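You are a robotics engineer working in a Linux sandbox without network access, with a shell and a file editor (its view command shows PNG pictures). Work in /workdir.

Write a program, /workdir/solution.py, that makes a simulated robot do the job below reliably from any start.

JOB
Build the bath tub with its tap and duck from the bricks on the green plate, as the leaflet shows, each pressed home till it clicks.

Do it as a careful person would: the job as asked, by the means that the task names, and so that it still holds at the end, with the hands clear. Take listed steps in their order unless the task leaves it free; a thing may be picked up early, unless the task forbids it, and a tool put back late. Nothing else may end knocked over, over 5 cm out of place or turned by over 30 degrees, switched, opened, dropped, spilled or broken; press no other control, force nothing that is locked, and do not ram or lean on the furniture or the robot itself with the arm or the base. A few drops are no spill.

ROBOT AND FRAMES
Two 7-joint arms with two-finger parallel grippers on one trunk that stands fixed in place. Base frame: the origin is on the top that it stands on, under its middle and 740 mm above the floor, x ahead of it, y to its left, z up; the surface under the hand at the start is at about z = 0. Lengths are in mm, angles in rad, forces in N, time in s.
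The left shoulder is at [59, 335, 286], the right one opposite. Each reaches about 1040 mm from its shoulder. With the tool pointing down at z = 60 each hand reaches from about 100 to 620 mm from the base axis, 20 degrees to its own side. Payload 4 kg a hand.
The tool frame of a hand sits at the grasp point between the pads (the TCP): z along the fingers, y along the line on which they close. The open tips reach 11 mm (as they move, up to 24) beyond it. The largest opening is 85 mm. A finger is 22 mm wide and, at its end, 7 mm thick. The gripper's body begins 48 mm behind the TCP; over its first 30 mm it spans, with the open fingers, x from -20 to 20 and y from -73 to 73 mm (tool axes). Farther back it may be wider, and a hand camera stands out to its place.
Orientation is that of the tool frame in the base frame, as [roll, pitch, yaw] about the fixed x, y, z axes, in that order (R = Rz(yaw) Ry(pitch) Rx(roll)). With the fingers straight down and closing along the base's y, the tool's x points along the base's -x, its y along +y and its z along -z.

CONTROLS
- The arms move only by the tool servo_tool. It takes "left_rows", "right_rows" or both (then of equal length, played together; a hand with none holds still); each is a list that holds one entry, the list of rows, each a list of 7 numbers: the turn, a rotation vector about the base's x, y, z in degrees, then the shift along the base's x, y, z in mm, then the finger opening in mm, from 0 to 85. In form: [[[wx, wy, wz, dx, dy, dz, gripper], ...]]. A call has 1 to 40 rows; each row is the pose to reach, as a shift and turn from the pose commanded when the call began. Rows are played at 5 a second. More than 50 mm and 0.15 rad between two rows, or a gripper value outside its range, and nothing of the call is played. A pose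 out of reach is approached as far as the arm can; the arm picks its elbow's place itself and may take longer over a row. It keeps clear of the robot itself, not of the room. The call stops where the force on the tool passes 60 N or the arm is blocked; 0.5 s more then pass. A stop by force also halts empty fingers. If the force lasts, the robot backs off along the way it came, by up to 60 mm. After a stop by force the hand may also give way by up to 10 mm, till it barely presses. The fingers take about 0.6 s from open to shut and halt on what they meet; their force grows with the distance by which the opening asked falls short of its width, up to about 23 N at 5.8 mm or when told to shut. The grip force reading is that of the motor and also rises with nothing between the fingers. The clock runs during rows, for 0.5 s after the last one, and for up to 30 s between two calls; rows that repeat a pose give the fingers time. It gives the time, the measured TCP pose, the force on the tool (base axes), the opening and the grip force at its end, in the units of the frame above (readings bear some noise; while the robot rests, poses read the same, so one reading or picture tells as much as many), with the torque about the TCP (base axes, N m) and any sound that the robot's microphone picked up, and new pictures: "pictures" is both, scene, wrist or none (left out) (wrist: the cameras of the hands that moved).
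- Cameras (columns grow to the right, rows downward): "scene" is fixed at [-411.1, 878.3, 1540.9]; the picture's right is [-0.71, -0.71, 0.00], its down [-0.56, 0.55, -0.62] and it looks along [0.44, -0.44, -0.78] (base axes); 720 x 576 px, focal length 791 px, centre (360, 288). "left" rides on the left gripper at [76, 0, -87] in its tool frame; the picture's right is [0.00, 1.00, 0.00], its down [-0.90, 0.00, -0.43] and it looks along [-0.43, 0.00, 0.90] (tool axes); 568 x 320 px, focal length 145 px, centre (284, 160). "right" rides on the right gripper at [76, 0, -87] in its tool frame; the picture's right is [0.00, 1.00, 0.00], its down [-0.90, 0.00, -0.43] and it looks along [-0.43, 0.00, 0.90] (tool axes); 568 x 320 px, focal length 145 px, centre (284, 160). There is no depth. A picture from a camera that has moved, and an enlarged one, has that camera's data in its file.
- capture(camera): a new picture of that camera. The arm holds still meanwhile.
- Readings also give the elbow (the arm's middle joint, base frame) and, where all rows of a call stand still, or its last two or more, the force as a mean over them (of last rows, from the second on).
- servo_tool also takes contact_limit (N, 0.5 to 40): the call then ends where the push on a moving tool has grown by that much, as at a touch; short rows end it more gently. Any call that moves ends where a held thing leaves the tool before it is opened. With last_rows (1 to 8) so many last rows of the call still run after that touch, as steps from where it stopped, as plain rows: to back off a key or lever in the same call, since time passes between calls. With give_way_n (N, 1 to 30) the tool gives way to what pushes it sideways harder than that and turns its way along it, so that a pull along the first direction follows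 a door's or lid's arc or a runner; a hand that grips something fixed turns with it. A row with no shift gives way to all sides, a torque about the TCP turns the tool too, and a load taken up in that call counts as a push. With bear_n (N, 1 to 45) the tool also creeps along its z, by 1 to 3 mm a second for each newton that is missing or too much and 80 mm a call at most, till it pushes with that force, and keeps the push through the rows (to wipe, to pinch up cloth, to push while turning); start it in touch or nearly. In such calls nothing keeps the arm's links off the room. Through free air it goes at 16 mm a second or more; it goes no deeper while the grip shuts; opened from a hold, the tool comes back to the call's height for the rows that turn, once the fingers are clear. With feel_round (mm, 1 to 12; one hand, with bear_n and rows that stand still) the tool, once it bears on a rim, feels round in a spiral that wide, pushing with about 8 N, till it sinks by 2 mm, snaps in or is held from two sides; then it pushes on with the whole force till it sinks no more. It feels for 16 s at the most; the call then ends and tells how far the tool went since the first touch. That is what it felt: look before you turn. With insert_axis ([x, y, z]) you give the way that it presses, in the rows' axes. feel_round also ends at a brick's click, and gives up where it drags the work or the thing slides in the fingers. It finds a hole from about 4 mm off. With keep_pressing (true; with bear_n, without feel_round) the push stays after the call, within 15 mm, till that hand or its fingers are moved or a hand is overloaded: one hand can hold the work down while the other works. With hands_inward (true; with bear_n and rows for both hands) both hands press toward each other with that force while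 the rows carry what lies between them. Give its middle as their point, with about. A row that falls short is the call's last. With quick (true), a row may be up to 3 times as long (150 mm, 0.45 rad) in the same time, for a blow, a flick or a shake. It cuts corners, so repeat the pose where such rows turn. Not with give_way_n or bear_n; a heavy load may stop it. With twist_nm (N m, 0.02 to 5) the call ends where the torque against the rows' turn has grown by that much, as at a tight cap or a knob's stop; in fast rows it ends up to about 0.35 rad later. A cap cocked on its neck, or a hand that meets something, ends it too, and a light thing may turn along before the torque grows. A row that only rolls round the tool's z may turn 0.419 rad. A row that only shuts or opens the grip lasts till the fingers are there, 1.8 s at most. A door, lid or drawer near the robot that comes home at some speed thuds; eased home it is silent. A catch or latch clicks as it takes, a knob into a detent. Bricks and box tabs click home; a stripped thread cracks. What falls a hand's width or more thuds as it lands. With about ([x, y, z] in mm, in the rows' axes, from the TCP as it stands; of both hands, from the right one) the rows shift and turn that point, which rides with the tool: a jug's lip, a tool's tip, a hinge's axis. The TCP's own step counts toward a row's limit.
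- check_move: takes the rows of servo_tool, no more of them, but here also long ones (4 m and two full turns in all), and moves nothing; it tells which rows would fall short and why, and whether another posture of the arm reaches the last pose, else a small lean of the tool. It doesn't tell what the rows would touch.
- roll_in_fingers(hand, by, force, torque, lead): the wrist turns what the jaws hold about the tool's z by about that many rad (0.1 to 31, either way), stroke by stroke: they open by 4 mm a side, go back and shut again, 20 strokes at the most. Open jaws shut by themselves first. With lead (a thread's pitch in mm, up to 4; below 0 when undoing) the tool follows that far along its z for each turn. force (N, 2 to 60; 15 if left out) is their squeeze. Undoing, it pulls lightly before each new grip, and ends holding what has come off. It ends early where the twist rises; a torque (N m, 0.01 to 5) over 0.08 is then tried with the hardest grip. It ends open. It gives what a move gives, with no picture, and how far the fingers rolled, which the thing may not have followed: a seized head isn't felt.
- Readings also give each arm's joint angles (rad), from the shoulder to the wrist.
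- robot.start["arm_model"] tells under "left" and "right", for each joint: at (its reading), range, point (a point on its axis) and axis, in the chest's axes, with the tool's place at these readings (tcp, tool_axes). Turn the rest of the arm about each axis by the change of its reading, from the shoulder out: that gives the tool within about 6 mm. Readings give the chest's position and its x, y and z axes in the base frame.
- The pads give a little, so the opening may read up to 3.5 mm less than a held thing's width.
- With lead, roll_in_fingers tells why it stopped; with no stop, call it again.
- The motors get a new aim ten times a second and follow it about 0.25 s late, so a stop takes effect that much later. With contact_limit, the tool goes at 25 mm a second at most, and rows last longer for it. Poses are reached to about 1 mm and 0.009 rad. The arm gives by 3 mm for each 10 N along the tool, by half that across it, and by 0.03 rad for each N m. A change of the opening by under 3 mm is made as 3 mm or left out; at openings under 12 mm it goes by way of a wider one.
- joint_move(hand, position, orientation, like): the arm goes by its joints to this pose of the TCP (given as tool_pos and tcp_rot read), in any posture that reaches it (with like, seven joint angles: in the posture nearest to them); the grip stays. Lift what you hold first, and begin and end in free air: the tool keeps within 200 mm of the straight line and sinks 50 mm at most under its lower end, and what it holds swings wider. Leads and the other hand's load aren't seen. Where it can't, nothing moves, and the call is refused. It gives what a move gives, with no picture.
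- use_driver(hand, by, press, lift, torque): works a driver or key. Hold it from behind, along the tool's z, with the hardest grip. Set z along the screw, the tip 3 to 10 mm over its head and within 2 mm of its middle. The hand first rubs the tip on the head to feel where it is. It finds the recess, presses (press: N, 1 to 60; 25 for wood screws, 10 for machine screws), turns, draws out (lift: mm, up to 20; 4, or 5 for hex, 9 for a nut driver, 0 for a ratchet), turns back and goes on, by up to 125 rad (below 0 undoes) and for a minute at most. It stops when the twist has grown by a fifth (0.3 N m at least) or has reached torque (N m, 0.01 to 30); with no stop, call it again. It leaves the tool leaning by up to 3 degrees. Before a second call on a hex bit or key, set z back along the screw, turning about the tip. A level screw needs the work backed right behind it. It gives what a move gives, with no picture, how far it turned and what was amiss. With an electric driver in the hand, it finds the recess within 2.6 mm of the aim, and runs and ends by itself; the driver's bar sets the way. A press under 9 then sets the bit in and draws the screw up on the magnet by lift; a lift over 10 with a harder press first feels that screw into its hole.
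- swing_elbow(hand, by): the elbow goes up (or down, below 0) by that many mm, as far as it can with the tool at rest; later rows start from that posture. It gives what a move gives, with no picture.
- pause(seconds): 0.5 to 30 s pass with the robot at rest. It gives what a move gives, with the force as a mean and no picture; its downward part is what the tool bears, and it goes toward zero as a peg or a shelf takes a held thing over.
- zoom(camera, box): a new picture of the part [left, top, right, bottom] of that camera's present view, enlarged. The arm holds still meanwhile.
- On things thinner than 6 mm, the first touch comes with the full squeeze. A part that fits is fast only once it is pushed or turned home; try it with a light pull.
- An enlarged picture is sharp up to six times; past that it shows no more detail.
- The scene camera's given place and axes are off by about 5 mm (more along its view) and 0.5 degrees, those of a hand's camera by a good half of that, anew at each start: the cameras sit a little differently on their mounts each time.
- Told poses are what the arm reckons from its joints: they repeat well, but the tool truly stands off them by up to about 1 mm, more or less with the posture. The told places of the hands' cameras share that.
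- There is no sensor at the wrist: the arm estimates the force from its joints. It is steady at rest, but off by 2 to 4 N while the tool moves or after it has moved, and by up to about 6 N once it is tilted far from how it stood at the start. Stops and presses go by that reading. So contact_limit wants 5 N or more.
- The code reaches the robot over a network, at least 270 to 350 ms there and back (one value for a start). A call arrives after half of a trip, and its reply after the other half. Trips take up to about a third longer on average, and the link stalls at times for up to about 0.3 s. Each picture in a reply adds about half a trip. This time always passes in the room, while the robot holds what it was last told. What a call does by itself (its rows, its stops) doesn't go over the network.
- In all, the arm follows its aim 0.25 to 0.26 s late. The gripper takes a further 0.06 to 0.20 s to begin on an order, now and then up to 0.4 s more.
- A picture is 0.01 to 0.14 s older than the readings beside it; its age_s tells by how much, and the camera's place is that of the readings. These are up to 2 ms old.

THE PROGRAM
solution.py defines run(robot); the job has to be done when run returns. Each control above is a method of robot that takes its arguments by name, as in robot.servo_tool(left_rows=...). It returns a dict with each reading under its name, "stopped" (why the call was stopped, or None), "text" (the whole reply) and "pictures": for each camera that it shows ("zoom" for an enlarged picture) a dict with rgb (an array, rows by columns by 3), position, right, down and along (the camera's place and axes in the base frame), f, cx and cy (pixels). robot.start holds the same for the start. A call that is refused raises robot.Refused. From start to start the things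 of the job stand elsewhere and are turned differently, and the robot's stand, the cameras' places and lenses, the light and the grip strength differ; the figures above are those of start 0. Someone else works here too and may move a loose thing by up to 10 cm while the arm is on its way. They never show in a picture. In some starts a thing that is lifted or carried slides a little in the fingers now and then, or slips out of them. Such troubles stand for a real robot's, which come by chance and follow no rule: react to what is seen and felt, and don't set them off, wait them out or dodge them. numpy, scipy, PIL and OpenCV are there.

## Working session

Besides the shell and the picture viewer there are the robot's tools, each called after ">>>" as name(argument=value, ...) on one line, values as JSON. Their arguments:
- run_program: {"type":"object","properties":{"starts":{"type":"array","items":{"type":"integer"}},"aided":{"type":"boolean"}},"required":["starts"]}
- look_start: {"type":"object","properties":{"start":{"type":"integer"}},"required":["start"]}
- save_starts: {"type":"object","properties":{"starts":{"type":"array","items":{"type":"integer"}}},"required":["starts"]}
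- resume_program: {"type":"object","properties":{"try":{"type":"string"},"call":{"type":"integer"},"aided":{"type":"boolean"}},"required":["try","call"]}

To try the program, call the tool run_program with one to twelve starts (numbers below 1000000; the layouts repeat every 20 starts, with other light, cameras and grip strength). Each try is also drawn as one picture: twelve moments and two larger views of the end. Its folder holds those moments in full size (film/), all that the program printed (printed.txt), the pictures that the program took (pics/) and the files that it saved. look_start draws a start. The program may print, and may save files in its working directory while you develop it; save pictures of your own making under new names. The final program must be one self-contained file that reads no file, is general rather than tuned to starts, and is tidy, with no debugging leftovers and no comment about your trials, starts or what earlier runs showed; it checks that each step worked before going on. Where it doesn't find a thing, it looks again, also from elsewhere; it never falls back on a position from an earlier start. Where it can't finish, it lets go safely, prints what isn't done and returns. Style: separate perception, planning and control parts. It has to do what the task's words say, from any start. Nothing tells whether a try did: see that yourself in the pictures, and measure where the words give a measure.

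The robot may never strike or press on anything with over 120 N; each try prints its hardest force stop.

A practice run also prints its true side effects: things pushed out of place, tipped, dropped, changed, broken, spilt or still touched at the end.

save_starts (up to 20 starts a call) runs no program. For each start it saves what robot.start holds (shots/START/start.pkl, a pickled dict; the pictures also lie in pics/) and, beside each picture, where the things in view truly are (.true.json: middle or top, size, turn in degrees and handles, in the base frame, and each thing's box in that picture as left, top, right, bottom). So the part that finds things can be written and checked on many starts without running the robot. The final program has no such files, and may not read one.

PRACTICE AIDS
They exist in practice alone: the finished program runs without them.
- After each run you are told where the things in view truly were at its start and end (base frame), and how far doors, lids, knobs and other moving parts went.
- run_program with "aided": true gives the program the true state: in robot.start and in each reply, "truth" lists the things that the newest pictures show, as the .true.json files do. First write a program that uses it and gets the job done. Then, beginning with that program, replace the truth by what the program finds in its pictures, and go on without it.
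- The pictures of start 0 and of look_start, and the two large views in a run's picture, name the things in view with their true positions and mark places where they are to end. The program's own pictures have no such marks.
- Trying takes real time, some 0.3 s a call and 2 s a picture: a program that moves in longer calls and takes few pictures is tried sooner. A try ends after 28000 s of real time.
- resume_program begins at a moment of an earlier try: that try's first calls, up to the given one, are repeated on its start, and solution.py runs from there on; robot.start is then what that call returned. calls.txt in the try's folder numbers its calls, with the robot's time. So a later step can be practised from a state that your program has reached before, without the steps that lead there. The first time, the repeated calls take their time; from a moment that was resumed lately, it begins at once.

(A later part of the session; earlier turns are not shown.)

```bash
cd /workdir && cat dev/src/e_job.py
```

```text
# ======================================================================================
# The job
# ======================================================================================

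READY = STUD_H + 1.5          # a held piece is lined up this far above its place
SHY = 1.0                     # and this far away from a neighbour on its own level
GRIP_PUSH, FINGER_PUSH = 24.0, 46.0
MOST_TRIES = 24               # for one piece
MOST_SEARCHES = 3             # for a piece that is nowhere to be seen
NEAR_EDGE = 100.0             # of the part of the table that the hands can get at
STRAY = 200.0                 # a fallen piece is sought up to this far from the board

# Where the left hand looks at the whole table from, as x, y, z and yaw; the right hand mirrors it.
LOOKOUTS = [(289, 270, 344, 0), (200, 200, 290, 0), (300, 400, 300, 0.9), (330, 190, 290, -0.6)]


def screened(views, screens):
    """The same views with some more things in their way."""
    copies = [copy.copy(view) for view in views]
    for view in copies:
        view.screens = view.screens + screens
    return copies


def misfit_of(kind, pose, target):
    """How far a piece stands above its place at the most, and how far aside."""
    points = footprint(kind, -4)
    off = apply(inverse(target) @ pose, points) - points
    return off[:, 2].max(), np.linalg.norm(off[:, :2], axis=1).max()


class Job:
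    def __init__(self, robot):
        self.arms = [Arm(robot, side) for side in ("left", "right")]
        self.world = World([arm.reach.shoulder for arm in self.arms])
        self.uncalibrated = list(self.arms)
        self.clicks_before = 0
        self.unchecked = False        # a piece has been let go on the work and not yet been found home

    @property
    def clicks(self):
        """Clicks heard since the last piece went home."""
        return sum(arm.clicks for arm in self.arms) - self.clicks_before

    # ---- moving about

    def move(self, arm, goal):
        load = arm.load and apply(arm.load.hold, footprint(arm.load.kind))
        heights = self.world.travel_heights()
        for stop in [*turning_stops(arm, goal, heights), goal]:
            if not arm.follow(route(arm, stop, heights, load)):
                arm.unwind()
                raise Setback(f"the {arm.side} arm did not get to its goal")

    def park(self, arm):
        if not within(arm.pose, arm.reach.rest, 20, 0.2):
            self.move(arm, arm.reach.rest)
            arm.untwist()

    def travel(self, arm, goal, opening=None):
        """Takes one hand to a goal, with the other out of its way."""
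        for other in self.arms:
            if other is not arm:
                self.park(other)
        if opening is not None:
            arm.asked_opening = opening
        self.move(arm, goal)

    # ---- taking stock

    def go_to_lookouts(self, x, y, z, yaw):
        for arm in sorted(self.arms, key=lambda arm: arm.pose[2, 3]):
            arm.asked_opening = 85.0
            self.move(arm, hand_pose(x, arm.reach.outward * y, z, arm.reach.outward * yaw))
            arm.untwist()

    def seek_work(self, looks):
        """Finds the work wherever it lies, in the best of some looks from high up. Tells whether it did."""
        world = self.world
        fits = [fit for views in looks if (fit := find_work(views, world.built, AREA_LOW, AREA_HIGH))]
        if fits:
            pose = max(fits, key=lambda fit: fit.score * math.sqrt(fit.samples)).pose
            world.work = pose if world.work is None else nearest_turn(BASE, pose, world.work)
        return bool(fits)

    def find_plate(self):
        for lookout in LOOKOUTS:
            self.go_to_lookouts(*lookout)
            if any(self.seek_work([arm.look(Arm.FAR_TILES)]) for arm in self.arms):
                return
        raise Setback("the base plate is not to be seen")

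    def survey(self):
        """Finds the work, the loose pieces and the fixed things, from as many lookouts as that takes."""
        shots = []
        for lookout in LOOKOUTS:
            self.go_to_lookouts(*lookout)
            shots += [(arm.look_wide(), arm.look(Arm.FAR_TILES)) for arm in self.arms]
            self.read_survey(shots)
            if not self.world.missing:
                return
        for spot in self.world.spots:
            piece = self.world.missing and self.inspect(spot)
            if piece and math.dist(piece.middle[:2], spot) > 30:
                piece = self.inspect(piece.middle[:2])
            if piece:
                self.world.note(piece)

    def inspect(self, spot):
        """Looks at a spot from two sides. Gives the missing piece that lies there, whichever way up; or None."""
        world, arms, looks = self.world, self.arms, []
        known = world.work_screens() + [box_of(piece.kind, piece.pose, 2.0) for piece in world.pieces]
        top = heights_at(world.heights(grow_work=40), spot)
        while len(looks) < 2:
            lookout = plan_look(world, arms, pose_of((*spot, 0.5 * top + 35)), 85)
            if lookout is None:
                return None
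            arm, pose = lookout
            self.travel(arm, pose, 85.0)
            arms, looks = [arm], [*looks, screened(arm.look(), known)]
        grounds = [np.array([*spot, height]) for height in np.arange(3, max(4, top), 24)]
        return next(filter(world.has_room_for, find_fallen(looks, world.missing, grounds)), None)

    def read_survey(self, shots):
        """Takes in pairs of a wide view and its enlarged views."""
        world = self.world
        self.seek_work([views for _, views in shots])
        grounds = [(pose_of((0, 0, BOARD_H / 2)), 900.0), *((ground, 130.0) for ground in world.ledges)]
        found = [(piece, views[0]) for _, views in shots for ground, reach in grounds
                 for piece in self.pieces_in(views, ground, reach)]
        covers = [corners_of(piece.kind, piece.pose) for piece, _ in found]
        covers += [corners_of(kind, world.work @ place) for kind, place in work_parts(world.built)]
        board, wood, detail, seen = table_layers([wide for wide, _ in shots], BOARD_H, covers)
        corners = find_board(board, seen, world.work[:3, 3])
        far_edge = corners[:, 0].max() if corners is not None else max(cover[:, 0].max() for cover in covers)
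        world.set_fixed(corners, backdrop_heights(wood, far_edge + 12))
        world.pieces = []
        for piece, view in sorted(found, key=lambda pair: pair[0].score):
            piece = world.settled(piece, view.pose[:3, 3])
            if piece.score > 0.5 or (piece.pose[2, 3] < BOARD_H + 4 and not world.on_work(piece)):
                world.note(piece)
        on_table = [spot for spot in odd_spots(detail)
                    if NEAR_EDGE < spot[0] < far_edge + 25 and world.margin_on_board(spot) > -STRAY][:8]
        world.spots = [*on_table[:2], *apply(world.work, [[x, 0, 0] for x in (0, 64, -64)])[:, :2], *on_table[2:]]

    def pieces_in(self, views, ground, reach):
        """The loose pieces that some views show whole, on a plane and round its origin."""
        views = screened(views, self.world.work_screens())
        found = identify(views, ground, np.full(2, -reach), np.full(2, reach))
        return [piece for piece in found if shown_whole(views, piece) and not self.world.in_work(piece)]

    def see_work(self, arm, views):
        """Measures the work in a hand's views from nearby. If it is gone, the hand looks for it from higher up."""
        pose = track_work(views, self.world.built, self.world.work)
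        if pose is None:
            arm.rise(90)
            self.seek_work([arm.look(Arm.FAR_TILES)])
            raise Setback("the base plate is not where it was")
        self.world.work = pose

    def sight_plate(self, arm, level, yaw):
        """Looks at the whole bare plate from above. Gives the told camera pose, and the plate in the camera's frame."""
        world = self.world
        self.travel(arm, hand_pose(*world.work[:2, 3], level, yaw) @ pose_of((18, 0, 0)), 85.0)
        views = arm.look()
        if not self.seek_work([views]):
            raise Setback("the base plate is not where it was")
        world.work = fit_work(views, 0, world.work, 1.0).pose
        return views[0].told, inverse(views[0].pose) @ world.work

    def touch_plate(self, arm, yaw):
        """Feels for the studs of the bare base plate with the shut fingertips. Gives the height of its underside."""
        studs = BASE.height + STUD_H + tip_reach(0)
        spots = [hand_pose(*apply(self.world.work, [x, 0, studs]), yaw) for x in (0, 16, -16, 32, -32)]
        spot = min(spots, key=lambda pose: max(1.0, arm.reach.strain(pose)))
        arm.asked_opening = 0.0
        arm.go(raised(spot, 18), 25)
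        touched = not arm.go(raised(spot, -22), 3, contact_limit=6)
        height = arm.pose[2, 3] - studs
        arm.rise(40)
        if not touched:
            raise Setback("the base plate is not to be felt")
        return height

    def calibrate(self, arm):
        """Finds how the camera truly sits on the hand, from three sights of the base plate and a touch on it."""
        for level in (150, 180, 210):
            bearing = arm.reach.wrist(hand_pose(*self.world.work[:3, 3], 0))[1]
            sights = [self.sight_plate(arm, level, bearing + roll) for roll in (-1.6, 0)]
            height = self.touch_plate(arm, bearing)
            mount, plate, misfit = solve_mount([*sights, self.sight_plate(arm, level, bearing + 1.6)], height)
            if misfit < 2.5 and np.all(np.abs(mount[:3, 3]) < (9, 9, 20)):
                arm.mount, self.world.work = mount, plate
                return
        raise Setback(f"the sights of the {arm.side} camera do not agree")

    def take_stock(self):
        """At the start and after a setback: empties the hands and finds everything anew."""
        world = self.world
        if self.uncalibrated:
            self.find_plate()
        while self.uncalibrated:
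            self.calibrate(self.uncalibrated[-1])
            self.uncalibrated.pop()
        for arm in self.arms:
            if arm.load:
                self.set_down(arm)
        self.survey()
        if self.unchecked or any(within(piece.pose, world.target, 15, math.inf) and not piece.fallen
                                 for piece in world.wanted):
            self.secure(self.look_over(world.target))
        if world.built == 0:
            tap_end = min(place[0, 3] for _, place in MODEL)
            world.work = max((world.work @ turn_z(turn) for turn in BASE.turns),
                             key=lambda pose: world.margin_on_board(apply(pose, [tap_end, 0, 0])))

    def look_over(self, place):
        """Brings a hand to where its camera looks down on a place of the work. Gives that hand's arm."""
        lookout = plan_look(self.world, self.arms, place, 46)
        if lookout is None:
            raise Setback("the work is out of reach")
        self.travel(*lookout, 46.0)
        return lookout[0]

    # ---- taking a piece

    def look_at(self, arm, piece):
        """The pieces that a hand sees from over a known one. That one is also sought where it should lie."""
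        views = arm.look()
        fresh = self.pieces_in(views, upright(piece.pose), 150.0)
        if not any(overlapping(other, piece) for other in fresh):
            again = track_piece(views, piece.kind, piece.pose)
            if again and again.score > 0.5 and not self.world.in_work(again):
                fresh.append(again)
        for other in fresh:
            other.pose = upright(other.pose) if tilt_of(other.pose) < 0.03 else other.pose
        return fresh

    def approach(self):
        """Brings a hand over the next piece, until a look by that hand bears out the plan. Gives the grasp."""
        world, looker, fresh = self.world, None, []
        for _ in range(5):
            grasp = plan_grasp(world, self.arms)
            if grasp is None:
                world.tried.clear()
                raise Setback(f"no {MODEL[world.built][0].name} is to be had")
            world.tried.append(grasp.tool)
            if not within(grasp.arm.pose, grasp.hover, 14, 0.35) or grasp.arm is not looker:
                self.travel(grasp.arm, grasp.hover, max(46.0, grasp.opening))
            if grasp.piece.fallen or (grasp.arm is looker and grasp.piece in fresh):
                return grasp
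            looker, fresh = grasp.arm, self.look_at(grasp.arm, grasp.piece)
            world.pieces.remove(grasp.piece)
            for piece in fresh:
                world.note(piece)
            if not any(overlapping(piece, grasp.piece) or piece.kind is grasp.piece.kind for piece in fresh):
                raise Setback(f"the {grasp.piece.kind.name} is not where it was")
            world.tried.pop()
        raise Setback("the looks at a piece do not agree")

    def pick(self, grasp):
        arm, kind = grasp.arm, grasp.piece.kind
        arm.asked_opening = grasp.opening
        arrived = arm.feel_to(grasp.entry, 15, 12) and arm.feel_to(grasp.tool, 5, 8)
        if not within(arm.pose, grasp.tool, 2.5, 0.04):
            arm.go(grasp.entry)
            raise Setback(f"the fingers did not get down to the {kind.name}")
        if not arrived:
            arm.rise(1.5)
        arm.grip(0.0)
        self.world.pieces.remove(grasp.piece)
        if not arm.holds(grasp.width):
            arm.grip(grasp.opening)
            arm.go(grasp.entry)
            raise Setback(f"the fingers did not get hold of the {kind.name}")
        arm.load = Load(kind, grasp.hold, grasp.width, grasp.piece.fallen)
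        arm.go(grasp.entry, 8)

    def see_load(self, arm, views):
        """Measures how the piece lies in the hand. Gives its pose."""
        load = arm.load
        piece = track_piece(views, load.kind, arm.pose @ load.hold)
        if piece is None:
            raise Setback(f"the {load.kind.name} is not to be seen in the hand")
        load.hold = inverse(arm.pose) @ piece.pose
        return piece.pose

    def set_down(self, arm):
        """Puts the held piece on a free spot. One that hangs askew is let go from an upright hand."""
        world, load = self.world, arm.load
        square = pose_of((0, 0, tip_reach(load.width) + 8)) @ TOOL_DOWN
        for hold in (load.hold, square):
            spot = plan_set_down(world, self.arms, arm, load.kind, hold, load.width)
            if spot is not None:
                break
        else:
            world.tried.clear()
            raise Setback(f"there is no free spot for the {load.kind.name}")
        tool = spot @ inverse(hold)
        world.tried.append(tool)
        self.travel(arm, raised(tool, HOVER))
        piece = hold is load.hold and not load.fallen and track_piece(arm.look(), load.kind, arm.pose @ hold)
        if piece:
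            hold = inverse(arm.pose) @ piece.pose
            tool = spot @ inverse(hold)
        if arm.feel_to(raised(tool, 10), 15, 8):
            arm.go(raised(tool, -10), 2, contact_limit=5)
        if piece and arm.pose[2, 3] > tool[2, 3] + 9:
            add_piece(world.fixed, load.kind, arm.pose @ hold, 30)
            arm.rise(HOVER)
            raise Setback(f"something is in the way of the {load.kind.name}")
        world.tried.pop()
        pose = upright(arm.pose @ hold)
        world.note(Piece(load.kind, raised(pose, heights_at(world.fixed, pose[:3, 3]) - pose[2, 3])))
        arm.release(10)
        arm.shift(-HOVER * downhill(arm.pose[:3, 1]))

    # ---- building it in

    def sight(self, arm):
        """Measures the held piece and the work in the same pictures. Gives how far it is above and beside its place."""
        views = arm.look()
        pose = self.see_load(arm, views)
        self.see_work(arm, screened(views, [box_of(arm.load.kind, pose, 1.5)]))
        return misfit_of(arm.load.kind, pose, self.world.target)

    def can_build_in(self, arm):
        """Whether the piece still lies in the fingers so that it can be pressed home."""
        tool = inverse(arm.load.hold)
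        tips = apply(tool, [0, 0, tip_reach(arm.load.width)])
        return (tilt_of(tool) < 0.2 and abs(tips[0] - bearing_middle(self.world.built)) < 9 and tips[2] > -1
                and placing_strain(self.world, arm, arm.load.hold, self.world.heights(), room=0.5) < math.inf)

    def line_up(self, arm, offset):
        """Brings the held piece to just above its studs, `offset` aside. Tells whether it got there untouched.

        The arm makes small turns only roughly, so a piece that is nearly square is shifted and not turned.
        """
        world, kind = self.world, arm.load.kind
        for tolerance in np.linspace(0.5, 1.0, 8):
            self.sight(arm)
            if not self.can_build_in(arm):
                break
            pose, goal = arm.pose @ arm.load.hold, world.target @ pose_of((*offset, READY))
            step, turn = goal[:3, 3] - pose[:3, 3], rotvec_of(inverse(goal) @ pose)
            square = np.all(np.abs(turn) < tolerance * np.array([0.02, 0.02, min(0.018, 0.65 / kind.half[0])]))
            if square and np.all(np.abs(step) < tolerance * np.array([1, 1, 1.5])):
                return True
            tool = pose_of(step) @ arm.pose if square else goal @ inverse(arm.load.hold)
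            if math.hypot(*step[:2]) > 12:
                self.travel(arm, raised(tool, world.headroom - READY))
            elif not arm.settle(tool):
                break
        return False

    def lower_to_studs(self, arm, offset):
        """Brings the lined-up piece down to its studs. It meets a neighbour from the side, and is guided by it."""
        side, origin = free_side(self.world.built), (arm.pose @ arm.load.hold)[:3, 3]
        asides = side * SHY * np.array([1.5, 1.5, -0.3]) if side else [0]
        spots = apply(self.world.target, [[offset[0] + aside, offset[1], STUD_H + 0.3] for aside in asides])
        arm.follow([pose_of(spot - origin) @ arm.pose for spot in spots])

    def sits_on_studs(self, arm):
        """Whether the held piece has to be let go where it is and pressed from above.

        Lifting a piece that has caught on its studs would lift the whole work. Any other is left free of them.
        """
        high, aside = self.sight(arm)
        if high > 3 * STUD_H:
            return False
        if high < STUD_H - 0.8 or (aside < 1.3 and high < STUD_H + 0.7 and not self.can_build_in(arm)):
            return True
        arm.rise(4.5)
        if self.sight(arm)[0] > high + 2:
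            return False
        arm.rise(-4.5)
        return True

    def place(self, arm):
        """Presses the held piece onto its studs. Tells whether it sits on them."""
        world, clicks = self.world, self.clicks

        def pressed_enough(sink, push):
            return self.clicks > clicks or sink > READY or (push > 14 and sink < 0.9)

        world.tried.append(world.target @ inverse(arm.load.hold))
        self.travel(arm, raised(world.tried[-1], world.headroom))
        for offset in np.array([(0, 0), (0, 0), (0.6, 0), (-0.6, 0), (0, 0.6), (0, -0.6)]):
            if self.line_up(arm, offset + [SHY * free_side(world.built), 0]):
                self.lower_to_studs(arm, offset)
                arm.press(GRIP_PUSH, pressed_enough)
            if self.clicks > clicks or self.sits_on_studs(arm):
                self.unchecked = True
                arm.release(14)
                arm.rise(HOVER)
                return True
            if not self.can_build_in(arm):
                break
        arm.rise(world.headroom)
        return False

    def push_home(self, arm, spots):
        """Presses on the piece's studs with the shut fingertips, spot by spot until it clicks."""
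        kind, target, clicks = MODEL[self.world.built][0], self.world.target, self.clicks
        heading = nearest_turn(BASE, target, arm.pose @ TOOL_DOWN)
        arm.grip(0.0)
        for x in spots:
            above = hand_pose(*apply(target, [x, 0, kind.height + 2 * STUD_H + 2 + tip_reach(0)]), yaw_of(heading))
            if arm.go(above, contact_limit=8):
                arm.press(FINGER_PUSH, lambda sink, push: self.clicks > clicks)
            arm.go(raised(above, 4))
            if self.clicks > clicks:
                return

    def secure(self, arm):
        """Checks that the piece on the work is home, and presses it home if it is not."""
        world = self.world
        kind, lookout, middle = MODEL[world.built][0], arm.pose, bearing_middle(world.built)
        for spots in ([middle], [*map(np.mean, joints_of(world.built)), middle], None):
            views = arm.look()
            self.see_work(arm, screened(views, [box_of(kind, world.target, 3.0)]))
            piece = track_piece(views, kind, world.target)
            if piece is None or world.in_work(piece):
                self.unchecked = self.clicks > 0
                raise Setback(f"the {kind.name} is not where it was put")
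            high, aside = misfit_of(kind, piece.pose, world.target)
            if abs(high) < 1.3 and aside < 1.3 and (self.clicks > 0 or not spots):
                world.pieces = [other for other in world.pieces if not overlapping(other, piece)]
                world.built, world.tried = world.built + 1, []
                self.clicks_before += self.clicks
                self.unchecked = False
                return
            if aside > 1.8 or not spots:
                break
            self.push_home(arm, spots)
            arm.go(lookout)
            arm.grip(46.0)
        world.note(piece)
        self.unchecked = False

    def advance(self):
        """One step: builds in the next piece, or moves a piece to where it can be taken better."""
        grasp = self.approach()
        self.pick(grasp)
        if grasp.direct and self.place(grasp.arm):
            self.secure(grasp.arm)
        else:
            self.set_down(grasp.arm)

    def build(self):
        """Works through the leaflet. Gives the setback that it could not get past, or None."""
        world, tries, searches, setback = self.world, Counter(), Counter(), None
        while world.built < len(MODEL):
            kind = MODEL[world.built][0]
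            tries[world.built] += 1
            if tries[world.built] > MOST_TRIES:
                return setback or Setback(f"the {kind.name} would not go home")
            if searches[world.built] >= MOST_SEARCHES:
                return Setback(f"no {kind.name} is to be found")
            try:
                if self.uncalibrated or setback or tries[world.built] % 5 == 0:
                    self.take_stock()
                    setback = None
                    searches[world.built] += world.built < len(MODEL) and not world.wanted
                else:
                    self.advance()
            except Setback as trouble:
                setback = trouble
        return None

    def clear_hands(self):
        """Puts down what the hands still hold, and takes them out of the way."""
        for arm, _ in itertools.product(self.arms, range(2)):
            with contextlib.suppress(Setback):
                if arm.load:
                    self.set_down(arm)
        for arm in self.arms:
            try:
                if arm.load:
                    arm.feel_to(raised(arm.pose, -arm.pose[2, 3]), 5, 6)
                    arm.release(14)
                    arm.rise(HOVER)
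                self.park(arm)
            except Setback as trouble:
                print(f"The {arm.side} hand could not be cleared away: {trouble}.")


def run(robot):
    job = Job(robot)
    setback = job.build()
    job.clear_hands()
    if setback:
        left = ", ".join(kind.name for kind, _ in MODEL[job.world.built:])
        print(f"Not done ({setback}). Still to be built in: {left}.")
    else:
        print("The bath tub is built.")
```

```bash
cd /workdir && dev/make.sh final && cat dev/src/a_model.py dev/src/d_control.py
```

```text
2144 solution.py
"""Builds the brick bath tub of the leaflet on the green base plate.

Parts of this file: the model, perception, planning, control, and the job itself.
Lengths are in mm, angles in rad. A pose is a 4 x 4 matrix. A piece's own frame lies in
the middle of its underside, with x along its length and z up through its studs.
"""
import contextlib
import copy
import itertools
import math
from collections import Counter
from dataclasses import dataclass
from functools import lru_cache

import cv2
import numpy as np
from scipy.optimize import least_squares
from scipy.spatial import KDTree
from scipy.spatial.transform import Rotation

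# ======================================================================================
# The model
# ======================================================================================

PITCH = 16.0
BRICK_H, PLATE_H, STUD_H = 19.2, 6.4, 4.35
STUD_R, HOLE_R = 4.67, 2.92
WALL, TUBE_RADII = 2.6, (6.5, 4.3)      # what a piece's underside shows
PLAY = 0.2                    # a piece is this much smaller than its share of the stud grid


@dataclass(frozen=True)
class Kind:
    """A sort of piece."""
    name: str
    colour: str
    cols: int
    height: float
    rows: int = 2
    round: bool = False

    @property
    def half(self):
        return np.array([self.cols * PITCH - PLAY, self.rows * PITCH - PLAY]) / 2

    @property
    def studs(self):
        """Middles of the studs' tops."""
        return np.array([[(i - (self.cols - 1) / 2) * PITCH, (j - (self.rows - 1) / 2) * PITCH,
                          self.height + STUD_H] for i in range(self.cols) for j in range(self.rows)])

    @property
    def turns(self):
        """Turns about z that leave the piece looking the same."""
        count = 4 if self.cols == self.rows else 2
        return [2 * math.pi * k / count for k in range(count)]


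BASE = Kind("green base plate", "green", 12, PLATE_H, rows=6)
FOOT = Kind("pink round brick", "pink", 2, BRICK_H, round=True)
WHITE_8 = Kind("white 2x8 brick", "white", 8, BRICK_H)
WHITE_4 = Kind("white 2x4 brick", "white", 4, BRICK_H)
WHITE_2 = Kind("white 2x2 brick", "white", 2, BRICK_H)
WATER = Kind("light blue 2x4 plate", "blue", 4, PLATE_H)
PIPE = Kind("grey round brick", "grey", 2, BRICK_H, round=True)
SPOUT = Kind("grey 2x3 plate", "grey", 3, PLATE_H)
BODY = Kind("yellow 2x3 brick", "yellow", 3, BRICK_H)
BEAK = Kind("orange 2x3 plate", "orange", 3, PLATE_H)
HEAD = Kind("yellow 2x2 brick", "yellow", 2, BRICK_H)

# The leaflet in its order: each piece with the first of the base plate's twelve stud
# columns that it covers. All pieces lie along the plate's two middle rows.
LEAFLET = [(FOOT, 2), (FOOT, 8), (WHITE_8, 2), (WHITE_4, 1), (WHITE_2, 5), (WHITE_4, 7),
           (WATER, 3), (WATER, 7), (PIPE, 1), (PIPE, 1), (SPOUT, 1), (BODY, 7), (BEAK, 6), (HEAD, 7)]
KINDS = list(dict.fromkeys(kind for kind, _ in LEAFLET))


def pose_of(position=(0, 0, 0), rotvec=(0, 0, 0)):
    pose = np.eye(4)
    pose[:3, :3] = Rotation.from_rotvec(np.array(rotvec, float)).as_matrix()
    pose[:3, 3] = position
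    return pose


def turn_z(angle):
    return pose_of(rotvec=(0, 0, angle))


def inverse(pose):
    result = np.eye(4)
    result[:3, :3] = pose[:3, :3].T
    result[:3, 3] = -pose[:3, :3].T @ pose[:3, 3]
    return result


def apply(pose, points):
    return np.asarray(points, float) @ pose[:3, :3].T + pose[:3, 3]


def rotvec_of(pose):
    return Rotation.from_matrix(pose[:3, :3]).as_rotvec()


def yaw_of(pose):
    return math.atan2(pose[1, 0], pose[0, 0])


def tilt_of(pose):
    return math.acos(min(1.0, abs(pose[2, 2])))


def wrap(angle):
    return (angle + math.pi) % (2 * math.pi) - math.pi


def raised(pose, height):
    return pose_of((0, 0, height)) @ pose


def upright(pose):
    return pose_of(pose[:3, 3], (0, 0, yaw_of(pose)))


def gap_between(a, b):
    """The distance and the angle between two poses."""
    return np.linalg.norm(a[:3, 3] - b[:3, 3]), np.linalg.norm(rotvec_of(inverse(a) @ b))


def within(a, b, distance, angle):
    return all(np.less(gap_between(a, b), (distance, angle)))


def nearest_turn(kind, pose, like):
    return min((pose @ turn_z(turn) for turn in kind.turns), key=lambda other: gap_between(other, like)[1])


def stack_leaflet():
    """Each piece of the leaflet with its pose on the base plate."""
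    level = np.full(BASE.cols, BASE.height)
    parts = []
    for kind, first in LEAFLET:
        foot = level[first:first + kind.cols].max()
        level[first:first + kind.cols] = foot + kind.height
        parts.append((kind, pose_of(((first + (kind.cols - BASE.cols) / 2) * PITCH, 0, foot))))
    return parts


MODEL = stack_leaflet()


def work_parts(built):
    """The base plate with the first `built` pieces on it."""
    return [(BASE, np.eye(4)), *MODEL[:built]]


def corners_of(kind, pose):
    """The corners of the room that a piece takes, with its studs."""
    ring = itertools.product((1, -1), repeat=2)
    if kind.round:
        ring = [(math.cos(angle), math.sin(angle)) for angle in np.arange(16) * math.pi / 8]
    return apply(pose, [[*(kind.half * corner), z] for corner in ring for z in (0, kind.height + STUD_H)])


@dataclass(eq=False)
class Piece:
    """A piece as it was seen."""
    kind: Kind
    pose: np.ndarray
    score: float = 1.0

    @property
    def middle(self):
        return apply(self.pose, [0, 0, self.kind.height / 2])

    @property
    def fallen(self):
        return self.pose[2, 2] < 0.9


# ======================================================================================
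# Control
# ======================================================================================

class Setback(Exception):
    """A step did not work. The job takes stock and tries again."""


@dataclass
class Load:
    """The piece in a hand."""
    kind: Kind
    hold: np.ndarray      # its pose in the tool frame
    width: float
    fallen: bool          # it takes that pose only as it settles


class Arm:
    """One arm with its gripper and its camera."""

    TILE = np.array([142, 80])                  # the part of the camera's picture that one enlargement takes
    NEAR_TILES = [(213, 72), (213, 144)]        # between and before the fingers
    FAR_TILES = [(left, top) for left in (146, 280) for top in (0, 72, 144)]

    def __init__(self, robot, side):
        self.robot, self.side = robot, side
        self.reach = Reach(robot.start, side)
        self.clicks = 0           # joints heard to go home, less those heard to come apart
        self.mount = np.eye(4)
        self.load = None
        self._read(robot.start)
        self.asked_opening = min(85.0, self.opening)

    def _read(self, reply):
        heard = str(reply.get("heard", ""))
        self.clicks += heard.count("click") - heard.count("pop")
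        if f"{self.side}_tool_pos" in reply:
            turn = Rotation.from_euler("xyz", reply[f"{self.side}_tcp_rot"]).as_rotvec()
            self.pose = pose_of(reply[f"{self.side}_tool_pos"], turn)
            self.force = np.array(reply[f"{self.side}_ft_force"], float)
            self.opening = float(np.clip(reply[f"{self.side}_opening"], 0, 85))
            self.joints = reply[f"{self.side}_joint angles"]

    def _call(self, name, **arguments):
        try:
            reply = getattr(self.robot, name)(**arguments)
        except self.robot.Refused as refusal:
            raise Setback(f"the {self.side} arm refused a call: {refusal}") from refusal
        self._read(reply)
        return reply

    def _rows(self, rows, **options):
        """Plays rows of turn and shift. Tells whether they ran to their end."""
        rows = [[*map(float, row), float(self.asked_opening)] for row in rows]
        reply = self._call("servo_tool", **{f"{self.side}_rows": [rows]}, **options)
        if self.load and not self.holds(self.load.width):
            kind, self.load = self.load.kind, None
            raise Setback(f"the {kind.name} slipped out of the fingers")
        return not reply["stopped"]

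    def holds(self, width):
        return -4.5 < self.opening - width < 3

    def follow(self, poses, **options):
        """Moves through poses, one to a row. Tells whether the last was reached without a stop."""
        poses = [*poses, poses[-1]]
        while poses:
            turns = (rotvec_of(pose @ inverse(self.pose)) for pose in poses[:40])
            rows = [[*np.degrees(turn), *(pose[:3, 3] - self.pose[:3, 3])]
                    for pose, turn in zip(poses, itertools.takewhile(lambda turn: np.linalg.norm(turn) < 2.7, turns))]
            if not (self._rows(rows, **options) and within(self.pose, poses[len(rows) - 1], 7, 0.06)):
                return False
            poses = poses[len(rows):]
        return True

    def go(self, goal, step=15.0, **options):
        return self.follow(straight(self.pose, goal, step), **options)

    def feel_to(self, goal, step, limit):
        """Goes to a goal unless it touches something. A stop is believed once the next go gets no farther."""
        for _ in range(4):
            start = self.pose
            if self.go(goal, step, contact_limit=limit):
                return True
            if within(self.pose, start, 2, 0.02):
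                break
        return False

    def settle(self, goal):
        """Comes down onto a near goal from straight above, since the arm leaves out steps of under a millimetre."""
        above = raised(goal, max(3.0, self.pose[2, 3] - goal[2, 3]))
        poses = [*straight(self.pose, above, 6), *straight(above, goal, 4)]
        return self.follow(poses, **({"contact_limit": 8} if len(poses) > 3 else {}))

    def shift(self, step):
        return self.go(pose_of(step) @ self.pose)

    def rise(self, height):
        return self.shift((0, 0, height))

    def _swing_to(self, goal):
        """With the hand high up: goes to a pose by the joints, in the arm's plainest posture."""
        with contextlib.suppress(Setback):
            self._call("joint_move", hand=self.side, position=goal[:3, 3].tolist(), like=self.reach.plain_posture(goal),
                       orientation=Rotation.from_matrix(goal[:3, :3]).as_euler("xyz").tolist())

    def untwist(self):
        """Undoes the twist that the upper arm gathers as it moves about."""
        if abs(self.joints[2]) > 1.0:
            self._swing_to(self.pose)

    def unwind(self):
        """Frees a wrist that has come to the end of its range."""
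        if max(abs(self.joints[4]), abs(self.joints[6])) > 2.9:
            self.rise(self.reach.rest[2, 3] - self.pose[2, 3])
            if self.pose[2, 3] > self.reach.rest[2, 3] - 100:
                self._swing_to(self.reach.rest)

    def grip(self, opening):
        self.asked_opening = opening
        self._rows([np.zeros(6)] * 2)

    def release(self, gap):
        width, self.load = self.load.width, None
        self.grip(min(85.0, width + gap))

    def press(self, limit, enough):
        """Pushes down in short steps until `enough(sink, push)` or the push reaches `limit`; then eases off.

        An arm that gives under a load also strays outward, so its aim is led a little inward.
        """
        start, idle, depth, push = self.pose[2, 3], self.force[2], 0.0, 0.0
        inward = self.reach.shoulder[:2] - self.pose[:2, 3]
        way = np.array([0, 0, 0, *(0.13 * inward / np.linalg.norm(inward)), -1])
        while push < limit - 1.5 and depth < limit:
            step = float(np.clip((limit - push) / 4, 2, 6))
            count = math.ceil(step / 1.2)
            if not self._rows([way * step * min(k, count) / count for k in range(1, count + 2)]):
                return
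            depth, push = depth + step, self.force[2] - idle
            if enough(start - self.pose[2, 3], push):
                break
        spring = depth - (start - self.pose[2, 3])
        self._rows([-way * spring * share for share in (0.4, 0.8, 1, 1)])

    def _view(self, picture):
        screens = [(self.pose, low - 1.5, high + 1.5) for low, high in hand_boxes(self.opening)[:-1]]
        return View(picture, self.mount, screens)

    def look(self, tiles=NEAR_TILES):
        boxes = [[*corner, *map(int, corner + self.TILE)] for corner in tiles]
        return [self._view(self._call("zoom", camera=self.side, box=box)["pictures"]["zoom"]) for box in boxes]

    def look_wide(self):
        return self._view(self._call("capture", camera=self.side)["pictures"][self.side])
```

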